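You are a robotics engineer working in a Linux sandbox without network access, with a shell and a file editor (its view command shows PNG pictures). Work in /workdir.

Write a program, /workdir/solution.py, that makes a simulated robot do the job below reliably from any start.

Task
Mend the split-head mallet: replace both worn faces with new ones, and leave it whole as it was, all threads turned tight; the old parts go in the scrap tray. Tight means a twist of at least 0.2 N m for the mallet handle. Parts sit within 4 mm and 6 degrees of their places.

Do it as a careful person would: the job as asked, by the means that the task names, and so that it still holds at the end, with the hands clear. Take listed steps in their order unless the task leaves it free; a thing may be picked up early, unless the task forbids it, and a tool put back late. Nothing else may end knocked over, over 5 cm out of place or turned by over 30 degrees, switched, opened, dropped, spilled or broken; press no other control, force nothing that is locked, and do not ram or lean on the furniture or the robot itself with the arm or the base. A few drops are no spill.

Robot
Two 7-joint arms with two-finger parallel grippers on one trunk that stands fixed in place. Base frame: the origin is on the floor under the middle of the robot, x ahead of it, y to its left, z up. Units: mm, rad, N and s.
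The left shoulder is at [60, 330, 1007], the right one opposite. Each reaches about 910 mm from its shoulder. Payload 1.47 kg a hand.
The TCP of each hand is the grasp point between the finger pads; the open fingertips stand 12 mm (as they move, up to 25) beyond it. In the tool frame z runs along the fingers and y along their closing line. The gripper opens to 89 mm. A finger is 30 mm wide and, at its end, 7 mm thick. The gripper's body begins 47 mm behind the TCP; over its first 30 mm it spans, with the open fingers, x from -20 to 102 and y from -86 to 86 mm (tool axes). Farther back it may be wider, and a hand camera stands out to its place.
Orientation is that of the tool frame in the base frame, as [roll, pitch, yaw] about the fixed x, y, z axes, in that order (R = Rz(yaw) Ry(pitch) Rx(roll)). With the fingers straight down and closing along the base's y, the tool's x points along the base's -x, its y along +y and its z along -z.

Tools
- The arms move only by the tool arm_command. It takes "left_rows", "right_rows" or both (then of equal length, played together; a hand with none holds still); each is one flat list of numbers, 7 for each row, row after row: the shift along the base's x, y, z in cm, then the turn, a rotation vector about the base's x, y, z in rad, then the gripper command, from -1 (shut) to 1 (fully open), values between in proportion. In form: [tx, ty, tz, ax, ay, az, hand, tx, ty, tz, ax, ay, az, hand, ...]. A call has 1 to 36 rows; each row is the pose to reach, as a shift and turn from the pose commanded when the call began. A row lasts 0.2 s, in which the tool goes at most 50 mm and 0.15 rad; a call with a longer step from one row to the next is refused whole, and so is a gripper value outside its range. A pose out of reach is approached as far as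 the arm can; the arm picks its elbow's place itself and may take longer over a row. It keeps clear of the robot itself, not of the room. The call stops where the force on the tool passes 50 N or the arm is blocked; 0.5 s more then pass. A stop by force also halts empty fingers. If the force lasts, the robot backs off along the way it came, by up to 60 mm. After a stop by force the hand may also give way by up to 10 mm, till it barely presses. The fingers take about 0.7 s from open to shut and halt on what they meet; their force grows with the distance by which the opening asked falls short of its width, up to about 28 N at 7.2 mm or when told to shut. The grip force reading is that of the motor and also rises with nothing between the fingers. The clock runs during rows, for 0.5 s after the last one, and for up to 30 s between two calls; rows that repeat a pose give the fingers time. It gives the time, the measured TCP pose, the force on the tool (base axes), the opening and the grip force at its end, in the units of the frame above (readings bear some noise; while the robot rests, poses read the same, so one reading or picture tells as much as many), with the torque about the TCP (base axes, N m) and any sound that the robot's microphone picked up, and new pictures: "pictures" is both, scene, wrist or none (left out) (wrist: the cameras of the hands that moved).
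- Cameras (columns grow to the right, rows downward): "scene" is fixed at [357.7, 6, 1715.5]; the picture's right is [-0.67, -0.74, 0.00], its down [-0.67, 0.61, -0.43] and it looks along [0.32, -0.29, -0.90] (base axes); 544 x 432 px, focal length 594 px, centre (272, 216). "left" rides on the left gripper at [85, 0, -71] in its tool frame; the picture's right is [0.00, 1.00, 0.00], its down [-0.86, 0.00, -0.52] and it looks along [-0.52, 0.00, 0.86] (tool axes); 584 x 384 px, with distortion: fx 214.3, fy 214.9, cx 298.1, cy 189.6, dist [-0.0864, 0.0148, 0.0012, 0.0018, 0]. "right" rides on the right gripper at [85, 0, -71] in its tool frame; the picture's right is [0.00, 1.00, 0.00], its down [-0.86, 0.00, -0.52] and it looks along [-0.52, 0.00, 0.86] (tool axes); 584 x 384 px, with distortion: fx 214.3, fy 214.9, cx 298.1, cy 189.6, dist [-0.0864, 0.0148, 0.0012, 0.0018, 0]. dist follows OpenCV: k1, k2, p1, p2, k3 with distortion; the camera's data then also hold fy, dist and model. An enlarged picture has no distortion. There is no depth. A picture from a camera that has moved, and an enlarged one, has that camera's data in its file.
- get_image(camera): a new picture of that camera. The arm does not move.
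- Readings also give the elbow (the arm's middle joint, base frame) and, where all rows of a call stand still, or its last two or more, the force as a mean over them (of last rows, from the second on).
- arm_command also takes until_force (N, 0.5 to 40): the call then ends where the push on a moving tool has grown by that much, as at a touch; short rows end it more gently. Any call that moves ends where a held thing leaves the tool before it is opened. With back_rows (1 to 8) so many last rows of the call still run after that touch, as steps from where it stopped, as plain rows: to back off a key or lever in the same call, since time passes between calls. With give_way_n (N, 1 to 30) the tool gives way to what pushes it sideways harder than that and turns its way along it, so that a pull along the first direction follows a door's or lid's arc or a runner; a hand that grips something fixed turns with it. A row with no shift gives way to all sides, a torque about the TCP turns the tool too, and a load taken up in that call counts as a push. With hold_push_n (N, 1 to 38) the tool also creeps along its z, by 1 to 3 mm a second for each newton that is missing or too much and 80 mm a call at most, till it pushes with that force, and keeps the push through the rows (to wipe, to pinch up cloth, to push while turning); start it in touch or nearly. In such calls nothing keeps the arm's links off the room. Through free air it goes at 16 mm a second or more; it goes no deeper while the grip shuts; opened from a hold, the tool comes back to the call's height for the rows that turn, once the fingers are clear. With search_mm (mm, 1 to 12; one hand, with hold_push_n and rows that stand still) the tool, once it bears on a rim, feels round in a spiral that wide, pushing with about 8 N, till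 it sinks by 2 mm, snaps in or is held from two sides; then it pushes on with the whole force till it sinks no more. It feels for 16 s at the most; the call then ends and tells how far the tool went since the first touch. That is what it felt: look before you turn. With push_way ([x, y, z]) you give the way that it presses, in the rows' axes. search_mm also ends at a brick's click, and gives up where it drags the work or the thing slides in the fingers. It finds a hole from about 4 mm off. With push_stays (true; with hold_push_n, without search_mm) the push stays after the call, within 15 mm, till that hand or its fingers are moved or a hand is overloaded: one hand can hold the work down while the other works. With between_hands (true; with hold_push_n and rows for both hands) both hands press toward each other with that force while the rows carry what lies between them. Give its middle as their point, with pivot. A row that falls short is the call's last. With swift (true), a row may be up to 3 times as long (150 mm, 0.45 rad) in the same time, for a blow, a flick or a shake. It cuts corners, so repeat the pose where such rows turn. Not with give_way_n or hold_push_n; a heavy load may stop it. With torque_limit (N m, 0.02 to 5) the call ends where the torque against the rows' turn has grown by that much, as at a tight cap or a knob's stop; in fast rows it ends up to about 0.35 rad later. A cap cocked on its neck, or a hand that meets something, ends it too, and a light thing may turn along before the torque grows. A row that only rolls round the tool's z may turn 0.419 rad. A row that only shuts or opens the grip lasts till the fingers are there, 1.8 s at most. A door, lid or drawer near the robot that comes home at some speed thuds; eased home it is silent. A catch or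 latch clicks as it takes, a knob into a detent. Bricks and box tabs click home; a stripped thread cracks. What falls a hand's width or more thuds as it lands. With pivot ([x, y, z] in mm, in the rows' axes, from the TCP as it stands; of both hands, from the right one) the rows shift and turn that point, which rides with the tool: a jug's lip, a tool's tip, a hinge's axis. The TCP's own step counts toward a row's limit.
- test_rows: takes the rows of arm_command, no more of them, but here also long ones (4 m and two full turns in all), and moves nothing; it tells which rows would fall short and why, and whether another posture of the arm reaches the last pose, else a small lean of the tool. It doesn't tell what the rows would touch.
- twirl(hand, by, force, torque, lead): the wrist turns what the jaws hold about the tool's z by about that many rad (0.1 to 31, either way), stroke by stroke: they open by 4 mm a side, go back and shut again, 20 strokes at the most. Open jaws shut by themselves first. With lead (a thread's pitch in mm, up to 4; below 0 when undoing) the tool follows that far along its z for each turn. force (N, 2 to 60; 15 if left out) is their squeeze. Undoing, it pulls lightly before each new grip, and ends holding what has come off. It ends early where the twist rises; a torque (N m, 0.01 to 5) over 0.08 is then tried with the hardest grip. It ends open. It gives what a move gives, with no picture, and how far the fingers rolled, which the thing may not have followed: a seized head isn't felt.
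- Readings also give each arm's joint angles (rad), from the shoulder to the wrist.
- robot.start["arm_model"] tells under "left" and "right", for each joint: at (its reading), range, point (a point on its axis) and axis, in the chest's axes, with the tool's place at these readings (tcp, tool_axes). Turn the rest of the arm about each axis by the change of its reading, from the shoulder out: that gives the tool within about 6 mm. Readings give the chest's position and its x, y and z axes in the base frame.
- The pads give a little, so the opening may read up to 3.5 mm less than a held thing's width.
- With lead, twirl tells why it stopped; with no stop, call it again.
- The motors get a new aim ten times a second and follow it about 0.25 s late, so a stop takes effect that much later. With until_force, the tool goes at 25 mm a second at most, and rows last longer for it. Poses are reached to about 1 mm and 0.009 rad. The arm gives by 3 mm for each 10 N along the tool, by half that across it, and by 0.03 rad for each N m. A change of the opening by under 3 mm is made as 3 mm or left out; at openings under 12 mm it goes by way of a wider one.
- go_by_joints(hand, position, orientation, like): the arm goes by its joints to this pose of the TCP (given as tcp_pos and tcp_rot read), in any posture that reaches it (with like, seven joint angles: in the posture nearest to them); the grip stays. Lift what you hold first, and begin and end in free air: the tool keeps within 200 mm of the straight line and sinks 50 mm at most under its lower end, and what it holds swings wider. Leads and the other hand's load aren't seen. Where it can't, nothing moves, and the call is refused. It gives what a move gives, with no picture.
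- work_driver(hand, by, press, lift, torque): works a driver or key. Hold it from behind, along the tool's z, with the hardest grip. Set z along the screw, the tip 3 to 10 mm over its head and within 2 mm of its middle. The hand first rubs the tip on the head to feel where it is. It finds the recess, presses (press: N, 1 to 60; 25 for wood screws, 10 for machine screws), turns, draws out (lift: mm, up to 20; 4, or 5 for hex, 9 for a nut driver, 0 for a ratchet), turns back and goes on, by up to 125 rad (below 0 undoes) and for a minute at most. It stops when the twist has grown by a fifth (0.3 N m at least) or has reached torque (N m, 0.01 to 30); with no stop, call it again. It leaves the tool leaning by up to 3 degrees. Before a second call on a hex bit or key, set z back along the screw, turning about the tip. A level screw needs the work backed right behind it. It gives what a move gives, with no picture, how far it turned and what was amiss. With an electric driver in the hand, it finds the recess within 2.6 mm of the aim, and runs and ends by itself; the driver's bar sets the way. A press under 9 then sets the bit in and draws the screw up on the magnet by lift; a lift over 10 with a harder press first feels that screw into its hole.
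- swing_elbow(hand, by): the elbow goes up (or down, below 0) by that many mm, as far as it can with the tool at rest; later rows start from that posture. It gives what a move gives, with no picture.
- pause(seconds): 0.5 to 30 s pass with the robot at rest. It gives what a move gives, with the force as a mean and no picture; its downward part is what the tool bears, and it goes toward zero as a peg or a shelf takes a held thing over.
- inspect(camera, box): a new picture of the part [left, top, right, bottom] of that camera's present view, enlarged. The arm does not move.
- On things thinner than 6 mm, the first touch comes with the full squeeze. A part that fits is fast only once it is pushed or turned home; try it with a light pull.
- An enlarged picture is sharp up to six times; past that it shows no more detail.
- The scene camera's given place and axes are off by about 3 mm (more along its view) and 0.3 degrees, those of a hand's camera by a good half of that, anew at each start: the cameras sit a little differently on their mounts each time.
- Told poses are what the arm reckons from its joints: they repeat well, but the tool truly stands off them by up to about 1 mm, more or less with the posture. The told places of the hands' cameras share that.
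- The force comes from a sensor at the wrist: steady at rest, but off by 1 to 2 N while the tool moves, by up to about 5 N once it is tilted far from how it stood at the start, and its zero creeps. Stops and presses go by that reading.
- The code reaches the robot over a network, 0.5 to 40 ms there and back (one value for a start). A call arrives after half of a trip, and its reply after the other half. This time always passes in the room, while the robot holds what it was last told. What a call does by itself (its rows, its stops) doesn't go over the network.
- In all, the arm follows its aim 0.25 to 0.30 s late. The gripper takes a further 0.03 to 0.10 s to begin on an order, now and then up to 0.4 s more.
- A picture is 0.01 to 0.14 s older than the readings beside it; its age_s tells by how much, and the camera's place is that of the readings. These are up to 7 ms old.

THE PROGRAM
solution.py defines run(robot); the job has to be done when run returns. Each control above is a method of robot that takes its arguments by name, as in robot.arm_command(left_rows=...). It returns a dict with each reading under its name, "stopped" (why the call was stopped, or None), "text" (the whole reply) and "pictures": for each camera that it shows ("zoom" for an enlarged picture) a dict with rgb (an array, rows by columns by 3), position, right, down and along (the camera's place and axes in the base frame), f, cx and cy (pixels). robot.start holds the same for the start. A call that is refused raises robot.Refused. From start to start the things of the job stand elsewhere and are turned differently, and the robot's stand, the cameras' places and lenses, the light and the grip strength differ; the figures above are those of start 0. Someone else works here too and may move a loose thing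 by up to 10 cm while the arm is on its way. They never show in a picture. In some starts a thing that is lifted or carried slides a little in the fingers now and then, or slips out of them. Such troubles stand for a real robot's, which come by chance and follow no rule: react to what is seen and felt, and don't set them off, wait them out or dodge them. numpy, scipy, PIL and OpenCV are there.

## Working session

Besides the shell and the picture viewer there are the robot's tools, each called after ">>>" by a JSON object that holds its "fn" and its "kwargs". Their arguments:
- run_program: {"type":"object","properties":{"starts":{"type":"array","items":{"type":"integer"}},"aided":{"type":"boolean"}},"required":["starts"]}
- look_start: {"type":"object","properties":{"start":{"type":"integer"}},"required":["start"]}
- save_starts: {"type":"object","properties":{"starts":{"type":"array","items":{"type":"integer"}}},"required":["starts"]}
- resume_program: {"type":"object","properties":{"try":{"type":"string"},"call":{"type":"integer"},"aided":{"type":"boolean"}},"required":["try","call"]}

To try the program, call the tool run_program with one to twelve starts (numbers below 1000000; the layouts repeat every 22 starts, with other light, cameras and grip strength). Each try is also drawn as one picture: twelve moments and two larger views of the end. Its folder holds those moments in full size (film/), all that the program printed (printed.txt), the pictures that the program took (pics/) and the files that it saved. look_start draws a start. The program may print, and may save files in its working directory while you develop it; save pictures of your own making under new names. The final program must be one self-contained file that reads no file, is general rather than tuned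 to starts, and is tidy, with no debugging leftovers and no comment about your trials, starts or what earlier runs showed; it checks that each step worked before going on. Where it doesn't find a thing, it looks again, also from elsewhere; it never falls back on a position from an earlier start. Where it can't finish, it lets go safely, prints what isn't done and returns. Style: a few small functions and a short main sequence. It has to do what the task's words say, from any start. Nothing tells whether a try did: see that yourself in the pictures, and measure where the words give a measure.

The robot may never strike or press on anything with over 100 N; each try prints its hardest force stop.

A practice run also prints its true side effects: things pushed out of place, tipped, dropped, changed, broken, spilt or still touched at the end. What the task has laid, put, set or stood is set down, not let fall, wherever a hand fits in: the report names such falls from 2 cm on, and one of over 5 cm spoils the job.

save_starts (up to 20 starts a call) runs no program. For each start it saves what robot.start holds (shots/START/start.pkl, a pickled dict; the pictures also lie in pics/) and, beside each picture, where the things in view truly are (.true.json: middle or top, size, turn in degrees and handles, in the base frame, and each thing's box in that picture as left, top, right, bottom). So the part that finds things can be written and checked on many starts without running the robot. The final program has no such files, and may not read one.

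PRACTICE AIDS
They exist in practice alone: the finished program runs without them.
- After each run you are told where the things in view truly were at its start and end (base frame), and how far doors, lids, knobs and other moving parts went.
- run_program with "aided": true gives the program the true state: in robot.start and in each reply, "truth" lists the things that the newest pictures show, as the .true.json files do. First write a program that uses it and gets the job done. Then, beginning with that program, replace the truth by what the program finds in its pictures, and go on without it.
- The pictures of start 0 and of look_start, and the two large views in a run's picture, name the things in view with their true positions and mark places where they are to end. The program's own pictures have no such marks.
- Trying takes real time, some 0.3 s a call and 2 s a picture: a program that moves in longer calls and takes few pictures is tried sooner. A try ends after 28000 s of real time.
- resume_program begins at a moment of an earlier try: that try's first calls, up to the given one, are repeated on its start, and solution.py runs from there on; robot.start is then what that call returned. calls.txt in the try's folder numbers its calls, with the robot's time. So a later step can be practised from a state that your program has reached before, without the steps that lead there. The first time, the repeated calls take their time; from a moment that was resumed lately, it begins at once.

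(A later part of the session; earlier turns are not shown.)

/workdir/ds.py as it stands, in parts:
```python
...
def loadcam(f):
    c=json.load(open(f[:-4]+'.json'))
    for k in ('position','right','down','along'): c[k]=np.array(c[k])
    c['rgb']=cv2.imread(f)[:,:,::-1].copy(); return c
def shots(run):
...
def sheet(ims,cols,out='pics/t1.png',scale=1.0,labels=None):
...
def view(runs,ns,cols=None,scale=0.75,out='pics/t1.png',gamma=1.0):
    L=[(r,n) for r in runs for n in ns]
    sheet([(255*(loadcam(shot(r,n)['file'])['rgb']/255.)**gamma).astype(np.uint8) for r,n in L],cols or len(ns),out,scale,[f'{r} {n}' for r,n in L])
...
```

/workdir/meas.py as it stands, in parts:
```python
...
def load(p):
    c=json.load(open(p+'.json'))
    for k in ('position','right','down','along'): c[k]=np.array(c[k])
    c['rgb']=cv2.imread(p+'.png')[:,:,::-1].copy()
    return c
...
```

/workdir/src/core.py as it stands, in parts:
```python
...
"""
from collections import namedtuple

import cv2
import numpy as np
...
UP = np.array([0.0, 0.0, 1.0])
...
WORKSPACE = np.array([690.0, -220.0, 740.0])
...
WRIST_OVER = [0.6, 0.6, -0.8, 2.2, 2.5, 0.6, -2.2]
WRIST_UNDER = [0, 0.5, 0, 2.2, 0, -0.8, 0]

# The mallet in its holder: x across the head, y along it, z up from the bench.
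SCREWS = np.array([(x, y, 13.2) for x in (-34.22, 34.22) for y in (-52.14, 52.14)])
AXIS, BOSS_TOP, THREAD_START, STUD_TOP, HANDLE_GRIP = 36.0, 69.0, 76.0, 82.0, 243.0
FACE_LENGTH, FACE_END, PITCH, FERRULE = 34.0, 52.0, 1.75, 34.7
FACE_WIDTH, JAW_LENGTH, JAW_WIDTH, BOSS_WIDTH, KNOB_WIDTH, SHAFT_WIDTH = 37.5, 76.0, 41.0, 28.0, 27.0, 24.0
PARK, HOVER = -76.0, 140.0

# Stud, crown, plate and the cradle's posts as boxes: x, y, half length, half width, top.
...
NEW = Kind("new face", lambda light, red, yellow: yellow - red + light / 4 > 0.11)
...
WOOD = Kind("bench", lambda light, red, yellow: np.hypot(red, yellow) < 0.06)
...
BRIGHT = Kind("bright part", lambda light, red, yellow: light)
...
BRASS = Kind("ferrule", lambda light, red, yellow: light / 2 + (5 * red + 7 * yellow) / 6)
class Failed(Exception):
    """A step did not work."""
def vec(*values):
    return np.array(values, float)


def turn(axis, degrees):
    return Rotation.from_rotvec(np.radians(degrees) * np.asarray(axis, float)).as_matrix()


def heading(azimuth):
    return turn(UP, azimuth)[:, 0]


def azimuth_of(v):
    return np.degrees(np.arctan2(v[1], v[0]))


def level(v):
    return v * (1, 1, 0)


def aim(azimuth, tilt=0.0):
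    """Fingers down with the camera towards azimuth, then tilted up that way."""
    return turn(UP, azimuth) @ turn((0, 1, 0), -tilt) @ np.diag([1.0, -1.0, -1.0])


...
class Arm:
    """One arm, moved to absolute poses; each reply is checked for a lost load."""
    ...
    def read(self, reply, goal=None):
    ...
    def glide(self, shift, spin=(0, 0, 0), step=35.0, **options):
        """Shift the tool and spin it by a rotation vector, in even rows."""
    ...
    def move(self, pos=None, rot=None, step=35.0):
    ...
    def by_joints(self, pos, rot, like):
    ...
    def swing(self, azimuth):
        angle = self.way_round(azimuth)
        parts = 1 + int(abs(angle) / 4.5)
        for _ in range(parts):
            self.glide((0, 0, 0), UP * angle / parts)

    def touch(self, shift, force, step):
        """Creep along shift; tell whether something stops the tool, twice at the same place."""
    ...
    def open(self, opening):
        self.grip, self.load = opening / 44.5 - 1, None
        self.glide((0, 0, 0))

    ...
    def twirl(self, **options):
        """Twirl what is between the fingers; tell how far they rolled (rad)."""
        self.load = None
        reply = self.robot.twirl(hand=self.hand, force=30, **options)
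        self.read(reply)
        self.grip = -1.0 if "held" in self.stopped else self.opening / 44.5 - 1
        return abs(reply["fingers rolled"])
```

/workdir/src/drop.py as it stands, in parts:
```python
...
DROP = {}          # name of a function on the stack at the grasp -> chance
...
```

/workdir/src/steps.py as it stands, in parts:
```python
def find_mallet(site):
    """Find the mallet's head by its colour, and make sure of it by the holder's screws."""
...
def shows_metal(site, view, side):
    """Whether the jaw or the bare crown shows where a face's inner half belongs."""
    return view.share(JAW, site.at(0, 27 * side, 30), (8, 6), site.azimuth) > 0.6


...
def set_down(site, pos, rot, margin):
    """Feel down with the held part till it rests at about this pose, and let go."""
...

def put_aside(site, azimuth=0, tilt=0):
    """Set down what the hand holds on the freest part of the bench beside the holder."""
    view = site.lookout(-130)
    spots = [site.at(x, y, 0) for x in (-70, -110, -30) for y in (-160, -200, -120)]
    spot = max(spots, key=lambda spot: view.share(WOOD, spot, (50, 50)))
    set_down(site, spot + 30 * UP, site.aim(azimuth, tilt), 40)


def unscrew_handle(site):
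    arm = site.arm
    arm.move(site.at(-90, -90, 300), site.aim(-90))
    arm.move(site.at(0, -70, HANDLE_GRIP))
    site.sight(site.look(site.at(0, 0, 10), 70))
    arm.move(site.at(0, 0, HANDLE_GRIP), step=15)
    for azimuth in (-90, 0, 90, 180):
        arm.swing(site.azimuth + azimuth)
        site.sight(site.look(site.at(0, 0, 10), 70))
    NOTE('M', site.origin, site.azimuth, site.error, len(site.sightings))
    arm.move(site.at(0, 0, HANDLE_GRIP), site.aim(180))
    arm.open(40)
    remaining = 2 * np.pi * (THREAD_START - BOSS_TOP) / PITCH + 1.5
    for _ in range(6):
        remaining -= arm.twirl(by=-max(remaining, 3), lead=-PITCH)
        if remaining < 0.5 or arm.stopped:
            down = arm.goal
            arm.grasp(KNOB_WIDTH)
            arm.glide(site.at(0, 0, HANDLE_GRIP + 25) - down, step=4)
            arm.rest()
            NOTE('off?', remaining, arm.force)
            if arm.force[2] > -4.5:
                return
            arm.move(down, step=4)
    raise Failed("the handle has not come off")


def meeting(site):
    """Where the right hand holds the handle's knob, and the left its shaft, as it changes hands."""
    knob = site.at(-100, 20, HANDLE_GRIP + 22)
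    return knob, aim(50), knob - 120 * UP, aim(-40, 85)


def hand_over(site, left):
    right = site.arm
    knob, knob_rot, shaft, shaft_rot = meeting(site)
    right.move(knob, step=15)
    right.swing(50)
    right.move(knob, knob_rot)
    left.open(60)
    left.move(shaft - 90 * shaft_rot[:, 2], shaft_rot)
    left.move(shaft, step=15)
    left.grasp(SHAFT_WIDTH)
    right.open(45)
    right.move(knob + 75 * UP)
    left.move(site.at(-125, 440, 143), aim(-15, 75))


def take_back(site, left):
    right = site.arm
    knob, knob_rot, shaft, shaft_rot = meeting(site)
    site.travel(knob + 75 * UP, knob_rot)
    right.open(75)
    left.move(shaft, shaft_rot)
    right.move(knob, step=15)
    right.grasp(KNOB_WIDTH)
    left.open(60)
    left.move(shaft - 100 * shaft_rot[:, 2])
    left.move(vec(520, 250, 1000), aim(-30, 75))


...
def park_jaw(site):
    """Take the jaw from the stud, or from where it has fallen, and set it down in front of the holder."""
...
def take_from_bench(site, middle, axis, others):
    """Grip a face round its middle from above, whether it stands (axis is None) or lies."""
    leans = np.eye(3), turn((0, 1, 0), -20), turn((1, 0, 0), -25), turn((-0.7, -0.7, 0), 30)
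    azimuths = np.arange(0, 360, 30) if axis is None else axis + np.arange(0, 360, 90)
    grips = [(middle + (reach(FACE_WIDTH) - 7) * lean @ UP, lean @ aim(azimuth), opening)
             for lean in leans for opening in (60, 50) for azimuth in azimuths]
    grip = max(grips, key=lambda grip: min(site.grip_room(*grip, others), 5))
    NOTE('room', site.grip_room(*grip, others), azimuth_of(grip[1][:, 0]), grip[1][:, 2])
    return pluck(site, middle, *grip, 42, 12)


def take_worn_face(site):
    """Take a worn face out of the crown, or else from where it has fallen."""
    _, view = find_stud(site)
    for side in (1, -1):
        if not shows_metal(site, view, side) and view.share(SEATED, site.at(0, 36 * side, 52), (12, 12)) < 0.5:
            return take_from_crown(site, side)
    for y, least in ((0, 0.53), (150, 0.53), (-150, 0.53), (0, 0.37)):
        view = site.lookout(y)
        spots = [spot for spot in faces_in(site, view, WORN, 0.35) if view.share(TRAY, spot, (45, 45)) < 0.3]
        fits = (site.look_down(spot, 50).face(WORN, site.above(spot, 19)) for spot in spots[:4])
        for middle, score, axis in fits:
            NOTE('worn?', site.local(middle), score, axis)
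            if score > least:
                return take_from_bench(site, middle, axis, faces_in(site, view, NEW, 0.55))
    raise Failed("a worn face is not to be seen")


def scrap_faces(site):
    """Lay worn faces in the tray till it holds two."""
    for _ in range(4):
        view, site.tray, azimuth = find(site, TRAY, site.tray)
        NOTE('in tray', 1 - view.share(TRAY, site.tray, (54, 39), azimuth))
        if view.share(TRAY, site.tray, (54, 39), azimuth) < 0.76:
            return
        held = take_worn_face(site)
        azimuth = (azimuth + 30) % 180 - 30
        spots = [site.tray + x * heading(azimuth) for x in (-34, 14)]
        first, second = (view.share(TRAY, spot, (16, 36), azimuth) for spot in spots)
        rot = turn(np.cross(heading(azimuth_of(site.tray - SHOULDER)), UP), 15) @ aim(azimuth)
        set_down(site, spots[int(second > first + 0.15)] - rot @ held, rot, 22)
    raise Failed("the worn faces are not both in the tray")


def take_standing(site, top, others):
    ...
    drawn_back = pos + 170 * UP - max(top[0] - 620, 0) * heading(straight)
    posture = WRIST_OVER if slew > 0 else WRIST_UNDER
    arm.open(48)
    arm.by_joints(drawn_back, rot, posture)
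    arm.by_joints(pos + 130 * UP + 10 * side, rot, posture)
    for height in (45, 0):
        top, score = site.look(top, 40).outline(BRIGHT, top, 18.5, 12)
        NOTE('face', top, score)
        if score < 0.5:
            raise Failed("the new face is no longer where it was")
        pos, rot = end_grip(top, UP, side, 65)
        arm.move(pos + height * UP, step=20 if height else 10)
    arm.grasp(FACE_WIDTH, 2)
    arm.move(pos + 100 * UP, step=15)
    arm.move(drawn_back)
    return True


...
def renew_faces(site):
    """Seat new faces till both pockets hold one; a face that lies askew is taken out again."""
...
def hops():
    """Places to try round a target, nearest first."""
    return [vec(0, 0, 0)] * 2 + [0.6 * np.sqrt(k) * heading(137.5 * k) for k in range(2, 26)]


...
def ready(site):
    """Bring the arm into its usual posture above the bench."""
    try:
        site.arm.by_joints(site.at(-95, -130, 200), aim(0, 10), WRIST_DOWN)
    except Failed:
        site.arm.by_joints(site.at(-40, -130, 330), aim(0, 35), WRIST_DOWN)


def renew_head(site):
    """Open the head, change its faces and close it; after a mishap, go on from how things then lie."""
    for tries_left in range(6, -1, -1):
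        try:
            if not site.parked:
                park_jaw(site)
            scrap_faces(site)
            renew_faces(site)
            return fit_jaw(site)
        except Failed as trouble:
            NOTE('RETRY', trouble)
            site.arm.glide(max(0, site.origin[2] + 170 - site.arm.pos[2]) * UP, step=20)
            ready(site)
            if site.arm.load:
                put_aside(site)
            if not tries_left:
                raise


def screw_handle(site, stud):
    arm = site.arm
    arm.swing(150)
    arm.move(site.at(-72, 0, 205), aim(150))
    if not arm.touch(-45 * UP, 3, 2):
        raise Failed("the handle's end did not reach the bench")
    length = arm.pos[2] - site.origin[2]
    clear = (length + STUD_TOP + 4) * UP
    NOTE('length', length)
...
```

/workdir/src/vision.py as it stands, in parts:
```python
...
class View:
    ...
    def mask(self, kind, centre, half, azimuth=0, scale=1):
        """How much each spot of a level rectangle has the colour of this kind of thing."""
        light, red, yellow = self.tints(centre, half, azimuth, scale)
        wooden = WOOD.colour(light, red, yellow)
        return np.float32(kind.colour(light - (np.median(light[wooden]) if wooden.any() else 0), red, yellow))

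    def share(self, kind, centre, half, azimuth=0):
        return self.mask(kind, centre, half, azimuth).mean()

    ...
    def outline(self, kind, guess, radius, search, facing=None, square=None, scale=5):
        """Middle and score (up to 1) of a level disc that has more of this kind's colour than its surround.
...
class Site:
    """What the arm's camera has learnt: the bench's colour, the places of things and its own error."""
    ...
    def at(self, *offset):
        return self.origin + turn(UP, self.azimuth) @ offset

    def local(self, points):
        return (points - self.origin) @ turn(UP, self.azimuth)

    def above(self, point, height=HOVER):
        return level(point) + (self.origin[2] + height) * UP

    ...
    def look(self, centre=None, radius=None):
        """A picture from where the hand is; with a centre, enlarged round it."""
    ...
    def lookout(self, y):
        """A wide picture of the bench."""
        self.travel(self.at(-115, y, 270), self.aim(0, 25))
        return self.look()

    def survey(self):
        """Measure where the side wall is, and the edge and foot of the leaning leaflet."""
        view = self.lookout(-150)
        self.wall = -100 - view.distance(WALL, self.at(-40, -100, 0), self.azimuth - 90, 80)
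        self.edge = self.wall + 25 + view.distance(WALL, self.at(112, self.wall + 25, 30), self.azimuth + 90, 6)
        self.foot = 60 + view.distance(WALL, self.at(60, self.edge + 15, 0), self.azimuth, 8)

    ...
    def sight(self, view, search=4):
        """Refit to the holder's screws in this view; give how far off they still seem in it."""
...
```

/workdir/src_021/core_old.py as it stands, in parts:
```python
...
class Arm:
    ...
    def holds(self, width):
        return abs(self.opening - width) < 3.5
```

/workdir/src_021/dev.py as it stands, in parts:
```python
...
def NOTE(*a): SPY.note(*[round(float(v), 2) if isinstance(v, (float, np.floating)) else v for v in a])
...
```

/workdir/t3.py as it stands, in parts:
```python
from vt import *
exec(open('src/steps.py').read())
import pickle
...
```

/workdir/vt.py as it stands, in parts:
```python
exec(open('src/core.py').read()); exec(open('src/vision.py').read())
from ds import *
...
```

```bash
cd /workdir && grep -n "worn?\|# room\|RETRY\|DROP" runs/028_start120/log.txt | cut -c1-150 | head -24; echo; grep -B6 -A2 "did not get to" runs/028_start117/log.txt | sed 's/run>renew_head>renew_head>//;s/renew_head>//g' | cut -c1-220 | head -12; echo; grep -B8 -A1 "no longer" runs/028_start116/log.txt | sed 's/renew_head>//g'| cut -c1-220
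```

```text
81:# DROP 8 9 [705.14 -73.29 869.94]
85:# RETRY the right hand has lost its part
102:# DROP 2 3 [ 658.56 -146.67  892.77]
106:# RETRY the right hand has lost its part
123:# worn? [ 10.5  106.91  19.  ] 0.73 175
124:# room 12.05 -94.7 [ 0.34  0.   -0.94]
156:# worn? [-122.45   23.71   19.  ] 0.39 90
160:# worn? [-59.67 322.93  19.  ] 0.29 None
164:# worn? [-122.52  -13.44   19.  ] 0.35 90
171:# worn? [-119.95   29.95   19.  ] 0.35 90
178:# worn? [-119.96   23.3    19.  ] 0.43 90
182:# worn? [-58.39 324.67  19.  ] 0.3 90
186:# worn? [-169.12  -89.14   19.  ] 0.29 90
190:# worn? [-122.31  -30.42   19.  ] 0.4 90
197:# worn? [-119.9    29.45   19.  ] 0.42 90
198:# room -1.48 90.0 [ 0.34  0.   -0.94]
205:# RETRY the right hand has not gripped its part
222:# worn? [-120.52   24.12   19.  ] 0.41 95
226:# worn? [-122.35    3.18   19.  ] 0.3 90
230:# worn? [-60.13 324.21  19.  ] 0.28 85
237:# worn? [-63.95 343.6   19.  ] 0.26 None
241:# worn? [-121.87   41.24   19.  ] 0.42 0
248:# worn? [-122.11  -30.31   19.  ] 0.42 90
252:# worn? [-120.02   23.13   19.  ] 0.41 95

122 315s r scrap_faces>take_worn_face>take_from_crown>pluck>move>_gl [705.3, -285.1, 878.8] az-90 F [-0.1, -0.4, -0.5] o 37.7 q [0.2, 0.7, -0.2, 1.3, 0.1, 1.1, 1.6] 
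123 316s r scrap_faces>set_down>travel>move>_gl [635.0, -230.7, 898.7] az-90 F [0.1, -0.6, -0.1] o 37.7 q [0.3, 0.4, -0.2, 1.7, 0.1, 1.1, 1.7] 
124 322s r scrap_faces>set_down>travel>swing>_gl [635.2, -230.9, 898.6] az116 F [0.1, -0.7, -0.6] o 37.7 q [-0.2, 0.5, 0.4, 1.7, -0.2, 1.1, -1.7] 
125 325s r scrap_faces>set_down>travel>move>_gl [646.2, -63.1, 878.4] az116 F [-0.1, -0.8, -0.4] o 37.7 q [0.1, 0.5, 0.4, 1.7, -0.3, 0.7, -1.4] 
126 326s r scrap_faces>set_down>move>_gl [648.7, -62.6, 810.7] az116 F [-1.6, -2.2, 13.0] o 37.7 q [0.1, 0.7, 0.4, 1.7, -0.4, 0.5, -1.4] 
127 327s r scrap_faces>set_down>move>_gl [648.7, -62.6, 810.7] az116 F [-2.1, -4.3, 25.2] o 37.7 q [0.1, 0.7, 0.4, 1.7, -0.4, 0.5, -1.4] 
# RETRY the right arm did not get to [646. -62. 800.] 
128 330s r _gl [642.5, -62.0, 887.5] az116 F [-0.2, -0.8, -0.4] o 37.7 q [0.1, 0.5, 0.4, 1.7, -0.3, 0.7, -1.4] 
129 332s r ready>_bj>by_joints [609.6, -360.6, 938.2] az0 F [-0.5, -0.5, -0.3] o 37.7 q [-0.1, 0.2, 0.0, 2.0, 0.0, 0.8, -0.1] 

240 482s r run>renew_faces>take_new_face>take_standing>_bj>by_joints [821.6, -431.2, 914.2] az-27 F [-0.3, 0.2, -0.5] o 47.6 q [0.5, 1.0, -0.7, 1.6, 0.6, -0.3, 0.1] 
241 483s r run>renew_faces>take_new_face>take_standing>look>rest [821.6, -430.3, 914.0] az-26 F [-0.1, -0.3, -0.6] o 47.6 q [0.5, 1.0, -0.7, 1.6, 0.6, -0.3, 0.1] 
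242 inspect r take_new_face>take_standing>look hammer peg[748, 561, 782]/-90/0
# face [ 840.19 -441.03  772.72] 0.81
243 484s r renew_faces>take_new_face>take_standing>move>_gl [829.6, -434.7, 830.1] az-26 F [0.4, -0.3, -0.6] o 47.6 q [0.4, 1.2, -0.6, 1.5, 0.6, -0.4, 0.2] 
244 485s r run>renew_faces>take_new_face>take_standing>look>rest [829.3, -434.8, 830.1] az-26 F [0.3, -0.3, -0.7] o 47.6 q [0.4, 1.2, -0.6, 1.5, 0.6, -0.4, 0.2] 
245 inspect r take_new_face>take_standing>look
# face [ 839.76 -441.19  772.72] 0.49
# RETRY the new face is no longer where it was
246 487s r run>_gl [829.4, -434.8, 908.2] az-26 F [0.3, 0.1, -0.8] o 47.6 q [0.5, 1.0, -0.7, 1.6, 0.6, -0.3, 0.1] 
--
261 504s r run>renew_faces>take_new_face>take_standing>_bj>by_joints [821.9, -430.6, 914.0] az-25 F [-0.3, -0.5, -0.7] o 47.6 q [0.5, 1.0, -0.7, 1.6, 0.6, -0.3, 0.2] 
262 504s r run>renew_faces>take_new_face>take_standing>look>rest [821.5, -430.6, 914.3] az-25 F [0.0, -0.3, -0.6] o 47.6 q [0.5, 1.0, -0.7, 1.6, 0.6, -0.3, 0.2] 
263 inspect r take_new_face>take_standing>look
# face [ 839.9  -440.9   772.74] 0.8
264 506s r renew_faces>take_new_face>take_standing>move>_gl [828.9, -435.7, 830.6] az-26 F [0.4, -0.2, -0.3] o 47.6 q [0.4, 1.2, -0.6, 1.5, 0.6, -0.4, 0.2] 
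265 507s r run>renew_faces>take_new_face>take_standing>look>rest [828.6, -436.0, 830.2] az-25 F [0.1, -0.6, -0.5] o 47.6 q [0.4, 1.2, -0.6, 1.5, 0.6, -0.4, 0.2] 
266 inspect r take_new_face>take_standing>look
# face [ 839.65 -440.99  772.74] 0.49
# RETRY the new face is no longer where it was
267 509s r run>_gl [828.8, -435.2, 907.9] az-25 F [-0.2, -0.3, -1.2] o 47.6 q [0.5, 1.0, -0.7, 1.6, 0.6, -0.3, 0.2] 
--
282 526s r run>renew_faces>take_new_face>take_standing>_bj>by_joints [821.7, -430.7, 914.4] az-26 F [-0.3, -0.4, -0.6] o 47.6 q [0.5, 1.0, -0.7, 1.6, 0.6, -0.3, 0.2] 
283 527s r run>renew_faces>take_new_face>take_standing>look>rest [821.5, -430.5, 914.5] az-26 F [0.1, -0.2, -0.7] o 47.6 q [0.5, 1.0, -0.7, 1.6, 0.6, -0.3, 0.2] 
284 inspect r take_new_face>take_standing>look
# face [ 839.84 -441.24  772.72] 0.81
285 528s r renew_faces>take_new_face>take_standing>move>_gl [828.7, -435.9, 829.5] az-26 F [-0.2, -0.4, -0.4] o 47.6 q [0.4, 1.2, -0.6, 1.5, 0.6, -0.4, 0.2] 
286 529s r run>renew_faces>take_new_face>take_standing>look>rest [828.5, -436.2, 829.3] az-26 F [0.0, -0.3, -0.5] o 47.6 q [0.4, 1.2, -0.6, 1.5, 0.6, -0.4, 0.2] 
287 inspect r take_new_face>take_standing>look handle[588, 307, 935]/-16/11
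# face [ 839.83 -440.99  772.72] 0.48
# RETRY the new face is no longer where it was
288 531s r run>_gl [828.7, -436.3, 908.8] az-26 F [0.2, -0.3, -1.0] o 47.6 q [0.5, 1.0, -0.7, 1.6, 0.6, -0.3, 0.2] 
```

```bash
cd /workdir && python - <<'E'
from ds import *
import re
view(['028_start116'],[242,245],scale=0.9)
A=[];B=[]
for f in sorted(glob.glob('runs/02[0-8]*/log.txt')):
    s=[float(l.split()[-1]) for l in open(f) if l.startswith('# face [')]
    if s: print(f.split('/')[1],s[:8])
E
```

```text
021_start62 [0.78, 0.71, 0.77, 0.72]
021_start63 [0.81, 0.77, 0.79, 0.74]
021_start70 [0.77, 0.67, 0.8, 0.73]
021_start72 [0.79, 0.74, 0.79, 0.65]
021_start73 [0.8, 0.66, 0.81, 0.69]
021_start74 [0.83, 0.74, 0.81, 0.62]
021_start75 [0.78, 0.69]
021_start80 [0.8, 0.75, 0.81, 0.77]
021_start81 [0.75, 0.68, 0.81, 0.63]
021_start82 [0.79, 0.76, 0.83, 0.81]
022_start63 [0.81, 0.78]
022_start66 [0.8, 0.75]
022_start71 [0.81, 0.74]
023_start66 [0.76, 0.67]
024_start88 [0.78, 0.7, 0.73, 0.63]
024_start89 [0.81, 0.79, 0.82, 0.8]
024_start90 [0.81, 0.78, 0.84, 0.8]
024_start96 [0.81, 0.74, 0.81, 0.54]
024_start97 [0.76, 0.66, 0.84, 0.69]
028_start116 [0.81, 0.75, 0.81, 0.73, 0.81, 0.74, 0.81, 0.49]
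028_start117 [0.8, 0.7, 0.82, 0.71]
028_start119 [0.78, 0.74, 0.78, 0.74, 0.81, 0.65, 0.79, 0.59]
028_start121 [0.81, 0.76, 0.79, 0.76, 0.8, 0.75, 0.8, 0.75]
028_start122 [0.8, 0.8, 0.82, 0.79]
028_start123 [0.79, 0.72, 0.79, 0.75, 0.8, 0.72]
```

View /workdir/pics/t1.png

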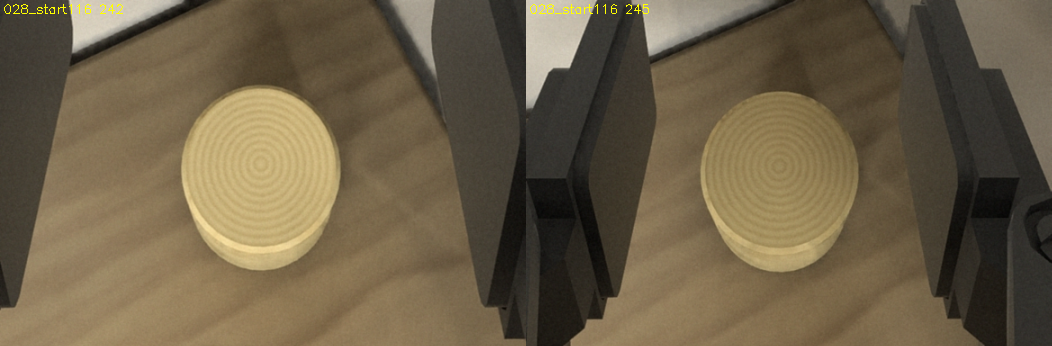

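```bash
cd /workdir && grep -h "# new \[" runs/02[0-8]*/log.txt | awk '{print $(NF-1)}' | sort -n | tr '\n' ' '; python - <<'E'
from ds import *
L=[]
for run in ['028_start117','028_start119','028_start121','028_start120']:
    S=[s for s in shots(run) if s['by'].endswith('lookout>look') and 'find' in s['by']]
    L.append((run,S[0]))
sheet([loadcam(s['file'])['rgb'] for r,s in L],2,scale=0.9,labels=[f"{r} {s['n']}" for r,s in L])
import pickle
lay=pickle.load(open('pics/lay.pkl','rb'))
print(type(lay)); 
k=list(lay)[0] if isinstance(lay,dict) else 0
print(str(lay[k])[:600])
E
```

```text
0.74 0.74 0.75 0.76 0.76 0.76 0.77 0.77 0.78 0.78 0.79 0.79 0.79 0.79 0.79 0.8 0.8 0.81 0.81 0.81 0.81 0.81 0.82 0.82 0.82 0.83 0.83 0.84 0.84 0.85 0.85 0.85 <class 'dict'>
(np.float64(-230.0), [(np.float64(646.0), np.float64(-349.0)), (np.float64(729.0), np.float64(-348.0))])
```

View /workdir/pics/t1.png

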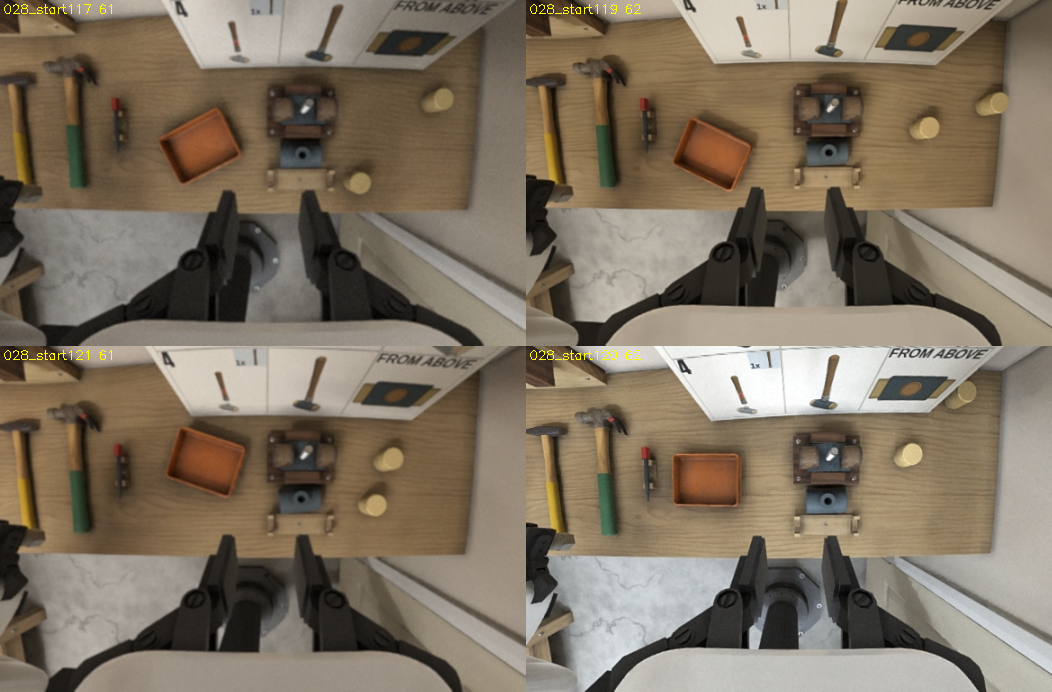

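```bash
cd /workdir && for f in runs/0[12]*/log.txt; do t=$(grep -h "# tight\|# sunk\|# nut at\|# length" $f | cut -c1-48 | sed 's/# //' | tr '\n' ';'); [ -n "$t" ] && echo "${f:5:13} $t"; done | tail -32 | cut -c1-200; grep -h "# tight" runs/024_start89/log.txt
```

```text
012_start20/l length 175.79999999999995;nut at 76.30000000000007;
012_start3/lo length 177.70000000000005;nut at 82.09999999999991;
012_start6/lo length 177.60000000000002;nut at 81.89999999999998;
012_start9/lo length 176.29999999999995;nut at 82.20000000000005;
015_start58/l length 177.36;nut at 76.31;
018_start46/l length 174.63;nut at 76.37;sunk 1.3;tight 16.41 71.37 ;tight 5.38 69.07 the twist at the wrist rose t;
018_start51/l length 179.2;nut at 76.59;sunk 1.4;tight 16.41 70.59 ;tight 6.32 67.99 the twist at the wrist rose t;
018_start52/l length 177.4;nut at 76.23;sunk 1.3;tight 16.23 69.83 ;tight 5.06 68.03 the twist at the wrist rose t;
018_start57/l length 176.89;nut at 76.34;sunk 1.3;tight 16.23 71.24 ;tight 6.32 68.34 the twist at the wrist rose t;
018_start60/l length 176.79;nut at 76.61;sunk 1.0;tight 16.23 70.41 ;tight 6.42 68.11 the twist at the wrist rose t;
021_start63/l length 172.72;nut at 82.27;nut at 76.63;sunk 1.4;tight 16.41 70.63 ;tight 5.5 67.93 the twist at the wrist rose to;
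021_start70/l length 175.03;nut at 76.3;sunk 1.0;tight 16.41 69.7 ;tight 4.94 68.5 the twist at the wrist rose to;
021_start72/l length 175.54;nut at 76.49;sunk 1.5;tight 16.23 69.39 ;tight 6.34 66.69 the twist at the wrist rose t;
021_start73/l length 176.05;nut at 76.28;sunk 1.8;tight 16.41 69.18 ;tight 5.41 67.08 the twist at the wrist rose t;
021_start74/l length 174.19;nut at 76.53;sunk 1.3;tight 16.23 71.23 ;tight 5.38 69.03 the twist at the wrist rose t;
021_start80/l length 180.96;nut at 76.15;sunk 1.6;tight 16.23 68.15 ;tight 5.41 65.15 the twist at the wrist rose t;
021_start81/l length 175.71;nut at 76.36;sunk 1.2;tight 16.23 69.96 ;tight 6.42 68.66 the twist at the wrist rose t;
021_start82/l length 177.65;nut at 76.39;sunk 1.5;tight 16.23 70.09 ;tight 6.84 68.49 the twist at the wrist rose t;
024_start89/l length 178.75;nut at 76.32;sunk 2.3;tight 16.41 65.22 ;tight 6.42 62.22 the twist at the wrist rose t;
024_start96/l length 175.21;nut at 76.31;sunk 1.2;tight 16.23 68.61 ;tight 5.38 66.71 the twist at the wrist rose t;
# tight 16.41 65.22 
# tight 6.42 62.22 the twist at the wrist rose to the torque asked for
```

```bash
cd /workdir && cp -r src src_bak_1110 && python - <<'E'
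s=open('src/steps.py').read()
def rep(a,b):
    global s
    assert s.count(a)==1,(s.count(a),a)
    s=s.replace(a,b)
rep('''    leans = np.eye(3), turn((0, 1, 0), -20), turn((1, 0, 0), -25), turn((-0.7, -0.7, 0), 30)
''','''    middle = middle + max(0, site.wall + 19 - site.local(middle)[1]) * heading(site.azimuth + 90)
    leans = np.eye(3), turn((0, 1, 0), -20), turn((1, 0, 0), -22), turn((-0.7, -0.7, 0), 30), turn((1, 0, 0), -36)
''')
rep("(0, 0.37)","(0, 0.45)")
rep("rot @ held, rot, 22)","rot @ held, rot, 45)")
rep('''        if score < 0.5:
            raise Failed("the new face is no''','''        if score < 0.35:
            raise Failed("the new face is no''')
rep('''    for side in (1, -1):
        inside, beyond = (view.share(NEW, site.at(0, y * side, 50), (10, 3), site.azimuth) for y in (45, 60))
        NOTE('ends', shows_metal(site, view, side), inside, beyond)
        if not shows_metal(site, view, side) or inside < 0.4 or beyond > 0.5:
''','''    lightness = view.mask(BRIGHT, site.at(0, 0, 50), (10, 70), site.azimuth)
    for side in (1, -1):
        jaw, face, beyond = (lightness[67 + side * y:74 + side * y].mean() for y in (28, 45, 60))
        NOTE('ends', shows_metal(site, view, side), jaw, face, beyond)
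        if not shows_metal(site, view, side) or face < max(jaw, beyond) + 0.12:
''')
i=s.index('def screw_handle')
s=s[:i]+'''def stand_handle(site):
    """Feel down till the held handle stands on the bench in front of the holder; give the grip's height."""
    arm = site.arm
    arm.swing(150)
    arm.move(site.at(PARK, 0, 205), aim(150))
    if not arm.touch(-45 * UP, 3, 2):
        raise Failed("the handle's end did not reach the bench")
    return arm.pos[2] - site.origin[2]


def set_on_stud(site, stud):
    """Hang the handle plumb, and steer its ferrule by sight till it slips over the stud."""
    arm = site.arm
    length = stand_handle(site)
    clear = (length + STUD_TOP + 4) * UP
    NOTE('length', length)
    arm.move(site.at(PARK, 0, 0) + clear)

    def ferrule():
        guess = arm.pos - (length - FERRULE) * UP
        view = site.look(guess - 25 * UP, 34)
        drift = site.sight(view)
        middle, score = view.outline(BRASS, guess, 12, 14, facing=arm.rot[:, 0])
        NOTE('ferrule', middle - arm.pos, score, drift, 'to stud', middle - drift - stud)
        return middle, drift

    hang = ferrule()[0] - arm.pos
    arm.move(rot=Rotation.align_vectors([-UP], [hang])[0].as_matrix() @ arm.rot)
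    arm.move(stud + clear, step=15)
    for hop in hops():
        middle, drift = ferrule()
        arm.move(level(arm.pos + stud + drift + hop - middle) + (site.origin[2] * UP + clear))
        arm.touch(-14 * UP, 3, 1.5)
        NOTE('nut at', arm.pos[2] - site.origin[2] - length)
        if arm.pos[2] - site.origin[2] - length < (STUD_TOP + THREAD_START) / 2:
            return
        arm.move(level(arm.goal) + site.origin[2] * UP + clear)
    raise Failed("the handle does not go onto the stud")


def start_thread(site, stud):
    """Turn the handle in one grip till it sinks; then open the fingers and centre them on the stud."""
    arm = site.arm
    for _ in range(3):
        before = arm.pos[2]
        arm.glide(-1.3 * UP, -4.6 * UP)
        arm.touch(-3 * UP, 3, 1)
        NOTE('sunk', before - arm.pos[2])
        if arm.pos[2] < before - 0.5:
            break
        arm.glide(1.5 * UP, 4.6 * UP)
        arm.touch(-5 * UP, 3, 1)
    arm.open(36)
    arm.move(level(stud) + arm.goal[2] * UP, aim(azimuth_of(arm.rot[:, 0])))


def tighten_handle(site):
    """Twirl the handle till it is tight, and see by the turns made that it is home, not jammed."""
    arm, rolled = site.arm, 0
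    for _ in range(4):
        rolled += arm.twirl(by=31, lead=PITCH, torque=TIGHT)
        NOTE('tight', rolled, arm.stopped)
        if "torque" in arm.stopped and rolled > 15:
            return
    raise Failed("the handle is not turned home")


def withdraw(site):
    arm = site.arm
    arm.open(89)
    arm.move(site.above(arm.pos, HANDLE_GRIP + 5), aim(azimuth_of(arm.rot[:, 0])))
    arm.swing(0)
    arm.move(site.at(-130, 0, 280), step=20)


def let_go(site, left):
    """Leave nothing in the hands: the handle goes loosely onto the stud, or else onto the bench."""
    with suppress(Failed, left.robot.Refused):
        if left.load:
            take_back(site, left)
            set_on_stud(site, site.origin)
            start_thread(site, site.origin)
    with suppress(Failed, left.robot.Refused):
        if site.arm.load:
            site.arm.move(site.above(site.arm.pos, HANDLE_GRIP + 25))
            site.arm.move(site.at(PARK, 0, HANDLE_GRIP + 25))
            stand_handle(site)
        withdraw(site)


def run(robot):
    right, left = Arm(robot, "right"), Arm(robot, "left")
    site = Site(right)
    to_do = ["taking the handle off", "renewing the faces and closing the head", "screwing the handle on tight"]
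    try:
        left.by_joints(*LEFT_REST, WRIST_LEFT)
        find_mallet(site)
        unscrew_handle(site)
        hand_over(site, left)
        to_do.pop(0)
        site.survey()
        stud = renew_head(site)
        to_do.pop(0)
        take_back(site, left)
        set_on_stud(site, stud)
        start_thread(site, stud)
        tighten_handle(site)
        to_do[0] = "moving the hand clear"
        withdraw(site)
        NOTE(site.look() and 'END')
    except (Failed, robot.Refused) as trouble:
        print(f"Stopped, as {trouble}. Not done: {'; '.join(to_do)}.")
        NOTE("FAILED", trouble)
        let_go(site, left)
'''
rep("left.move(vec(520, 250, 1000), aim(-30, 75))","left.move(*LEFT_REST)")
open('src/steps.py','w').write(s)
s=open('src/core.py').read()
rep("from collections import namedtuple\n","from collections import namedtuple\nfrom contextlib import suppress\n")
rep("WRIST_UNDER = [0, 0.5, 0, 2.2, 0, -0.8, 0]\n","WRIST_UNDER = [0, 0.5, 0, 2.2, 0, -0.8, 0]\nWRIST_LEFT = [0.3, 0.4, 0, 1.9, 0, -0.5, 0]\n")
rep("PARK, HOVER = -76.0, 140.0\n","PARK, HOVER, TIGHT = -76.0, 140.0, 0.4\n")
open('src/core.py','w').write(s)
s=open('src/steps.py').read()
s=s.replace("*LEFT_REST","*left_rest()")
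rep('''def hand_over(site, left):''','''def left_rest():
    return WORKSPACE + (-170, 470, 260), aim(-30, 75)


def hand_over(site, left):''')
open('src/steps.py','w').write(s)
E
grep -n "72" src/steps.py | head; tail -5 runs/024_start89/log.txt | cut -c1-200
```

```text
470 979s r run>screw_handle>swing [704.4, -178.6, 981.1] az-0 F [-0.2, 0.4, -0.3] o 88.8 q [0.2, 0.8, 0.1, 0.9, -0.0, 1.5, 0.3] 
471 981s r run>screw_handle>move [584.6, -178.5, 987.6] az-0 F [-0.6, 0.1, -0.7] o 88.8 q [0.2, 0.2, 0.1, 1.7, -0.0, 1.2, 0.3] 
472 982s r run>look>rest [584.9, -178.6, 988.1] az-0 F [-0.3, 0.0, -0.4] o 88.8 q [0.2, 0.2, 0.1, 1.7, -0.0, 1.2, 0.3] 
473 get_image r run>look new face[705, -144, 775]/-1/90 new face[705, -216, 775]/179/90 jaw[705, -181, 792]/-91/0 handle[705, -180, 916]/-57/0
# END
```

```bash
cd /workdir && python - <<'E'
s=open('src/steps.py').read()
def rep(a,b):
    global s
    assert s.count(a)==1,(s.count(a),a)
    s=s.replace(a,b)
def between(a,b,new):
    global s
    i=s.index(a); j=s.index(b,i); s=s[:i]+new+s[j:]
between('def put_aside','def unscrew_handle','''def free_spot(site):
    """The freest part of the bench beside the holder."""
    view = site.lookout(-130)
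    spots = [site.at(x, y, 0) for x in (-70, -110, -30) for y in (-160, -200, -120)]
    return max(spots, key=lambda spot: view.share(WOOD, spot, (50, 50)))


def put_aside(site, azimuth=0, tilt=0):
    set_down(site, free_spot(site) + 30 * UP, site.aim(azimuth, tilt), 40)


''')
rep('''            arm.move(down, step=4)
    raise''','''            arm.move(down, step=4)
            arm.open(40)
    raise''')
between('def renew_head','def set_on_stud','''def recover(site):
    """Rise from a step that went wrong, and set down whatever the hand still holds."""
    site.arm.glide(max(0, site.origin[2] + 170 - site.arm.pos[2]) * UP, step=20)
    ready(site)
    if site.arm.load:
        put_aside(site)


def renew_head(site):
    """Open the head, change its faces and close it; after a mishap, go on from how things then lie."""
    for attempt in range(10):
        try:
            if attempt:
                recover(site)
            if not site.parked:
                park_jaw(site)
            scrap_faces(site)
            renew_faces(site)
            return fit_jaw(site)
        except Failed as trouble:
            print(f"Mishap: {trouble}.")
            NOTE('RETRY', trouble)
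    raise Failed("the head could not be put together")


def stand_handle(site, spot):
    """Feel down till the held handle stands on the bench at this spot; give the grip's height."""
    arm = site.arm
    arm.move(site.above(arm.goal, CARRY))
    arm.swing(150)
    arm.move(site.above(spot, CARRY), aim(150))
    arm.move(site.above(spot, 205))
    if not arm.touch(-45 * UP, 3, 2):
        raise Failed("the handle's end did not reach the bench")
    return arm.pos[2] - site.origin[2]


''')
rep("def set_on_stud(site, stud):","def set_on_stud(site, stud, spot):")
rep("length = stand_handle(site)\n","length = stand_handle(site, spot)\n")
rep("arm.move(site.at(PARK, 0, 0) + clear)","arm.move(spot + clear)")
between('def let_go','def run','''def let_go(site, left):
    """Leave nothing in the hands: the handle goes loosely onto the stud, or else is stood on the bench."""
    spot = site.at(STAND, 0, 0)
    with suppress(Failed, left.robot.Refused):
        if left.load:
            recover(site)
            spot = free_spot(site)
            take_back(site, left)
            set_on_stud(site, site.origin, spot)
            start_thread(site, site.origin)
    with suppress(Failed, left.robot.Refused):
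        if site.arm.load:
            stand_handle(site, spot)
        withdraw(site)


''')
rep("set_on_stud(site, stud)\n","set_on_stud(site, stud, site.at(STAND, 0, 0))\n")
rep("site.at(-100, 20, HANDLE_GRIP + 22)","site.at(-100, 20, CARRY)")
open('src/steps.py','w').write(s)
s=open('src/core.py').read()
rep("PARK, HOVER, TIGHT = -76.0, 140.0, 0.4\n","\n# Where the jaw waits and the handle is stood (x), how high the hand travels and carries the handle, and the twist (N m).\nPARK, STAND, HOVER, CARRY, TIGHT = -76.0, -72.0, 140.0, 265.0, 0.4\n")
open('src/core.py','w').write(s)
E
cat > src/x4.py <<'E'

DROP.update(park_jaw=0.7, fit_jaw=0.5, lo=1.6, hi=2.6, most=4)
scrap_faces = renew_faces = lambda site: None
def fit_jaw(site, _f=fit_jaw):
    try: return _f(site)
    except Failed as e:
        if 'both faces' not in str(e): raise
    NOTE('FITTED')
    if _state['n'] < 3: raise Failed('again')
    raise SPY.Refused('all done')
E
cat src/core.py src/vision.py src/steps.py src/dev.py src/drop.py src/x4.py > solution.py; python -c "import ast;ast.parse(open('solution.py').read())"; cat dr.py | head -30
```

```text
# each drop and where the thing lay afterwards
import sys,glob,re
pat=sys.argv[2]
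for f in sorted(glob.glob(f'runs/{sys.argv[1]}*/log.txt')):
    print('==',f.split('/')[1]); L=open(f).read().split('\n'); want=False
    for i,l in enumerate(L):
        if l.startswith('# DROP'): print('  DROP',l[7:],L[i+1].split(' [')[0].split('head>')[-1][:40],end=' -> '); want=True
        elif 'left the tool' in l: print('  SLIP',l[:90],end=' -> '); want=True
        elif want and re.search(pat+r'\[',l) and not l.startswith('#'): print(l.split()[0],re.findall(pat+r'\[[^\]]*\]\S*',l)); want=False
        elif re.match(r'# (roll|FAILED|ROUND|RETRY (?!the right hand has lost|the jaw does not lie on both))',l): print('     ',l[:110])
```

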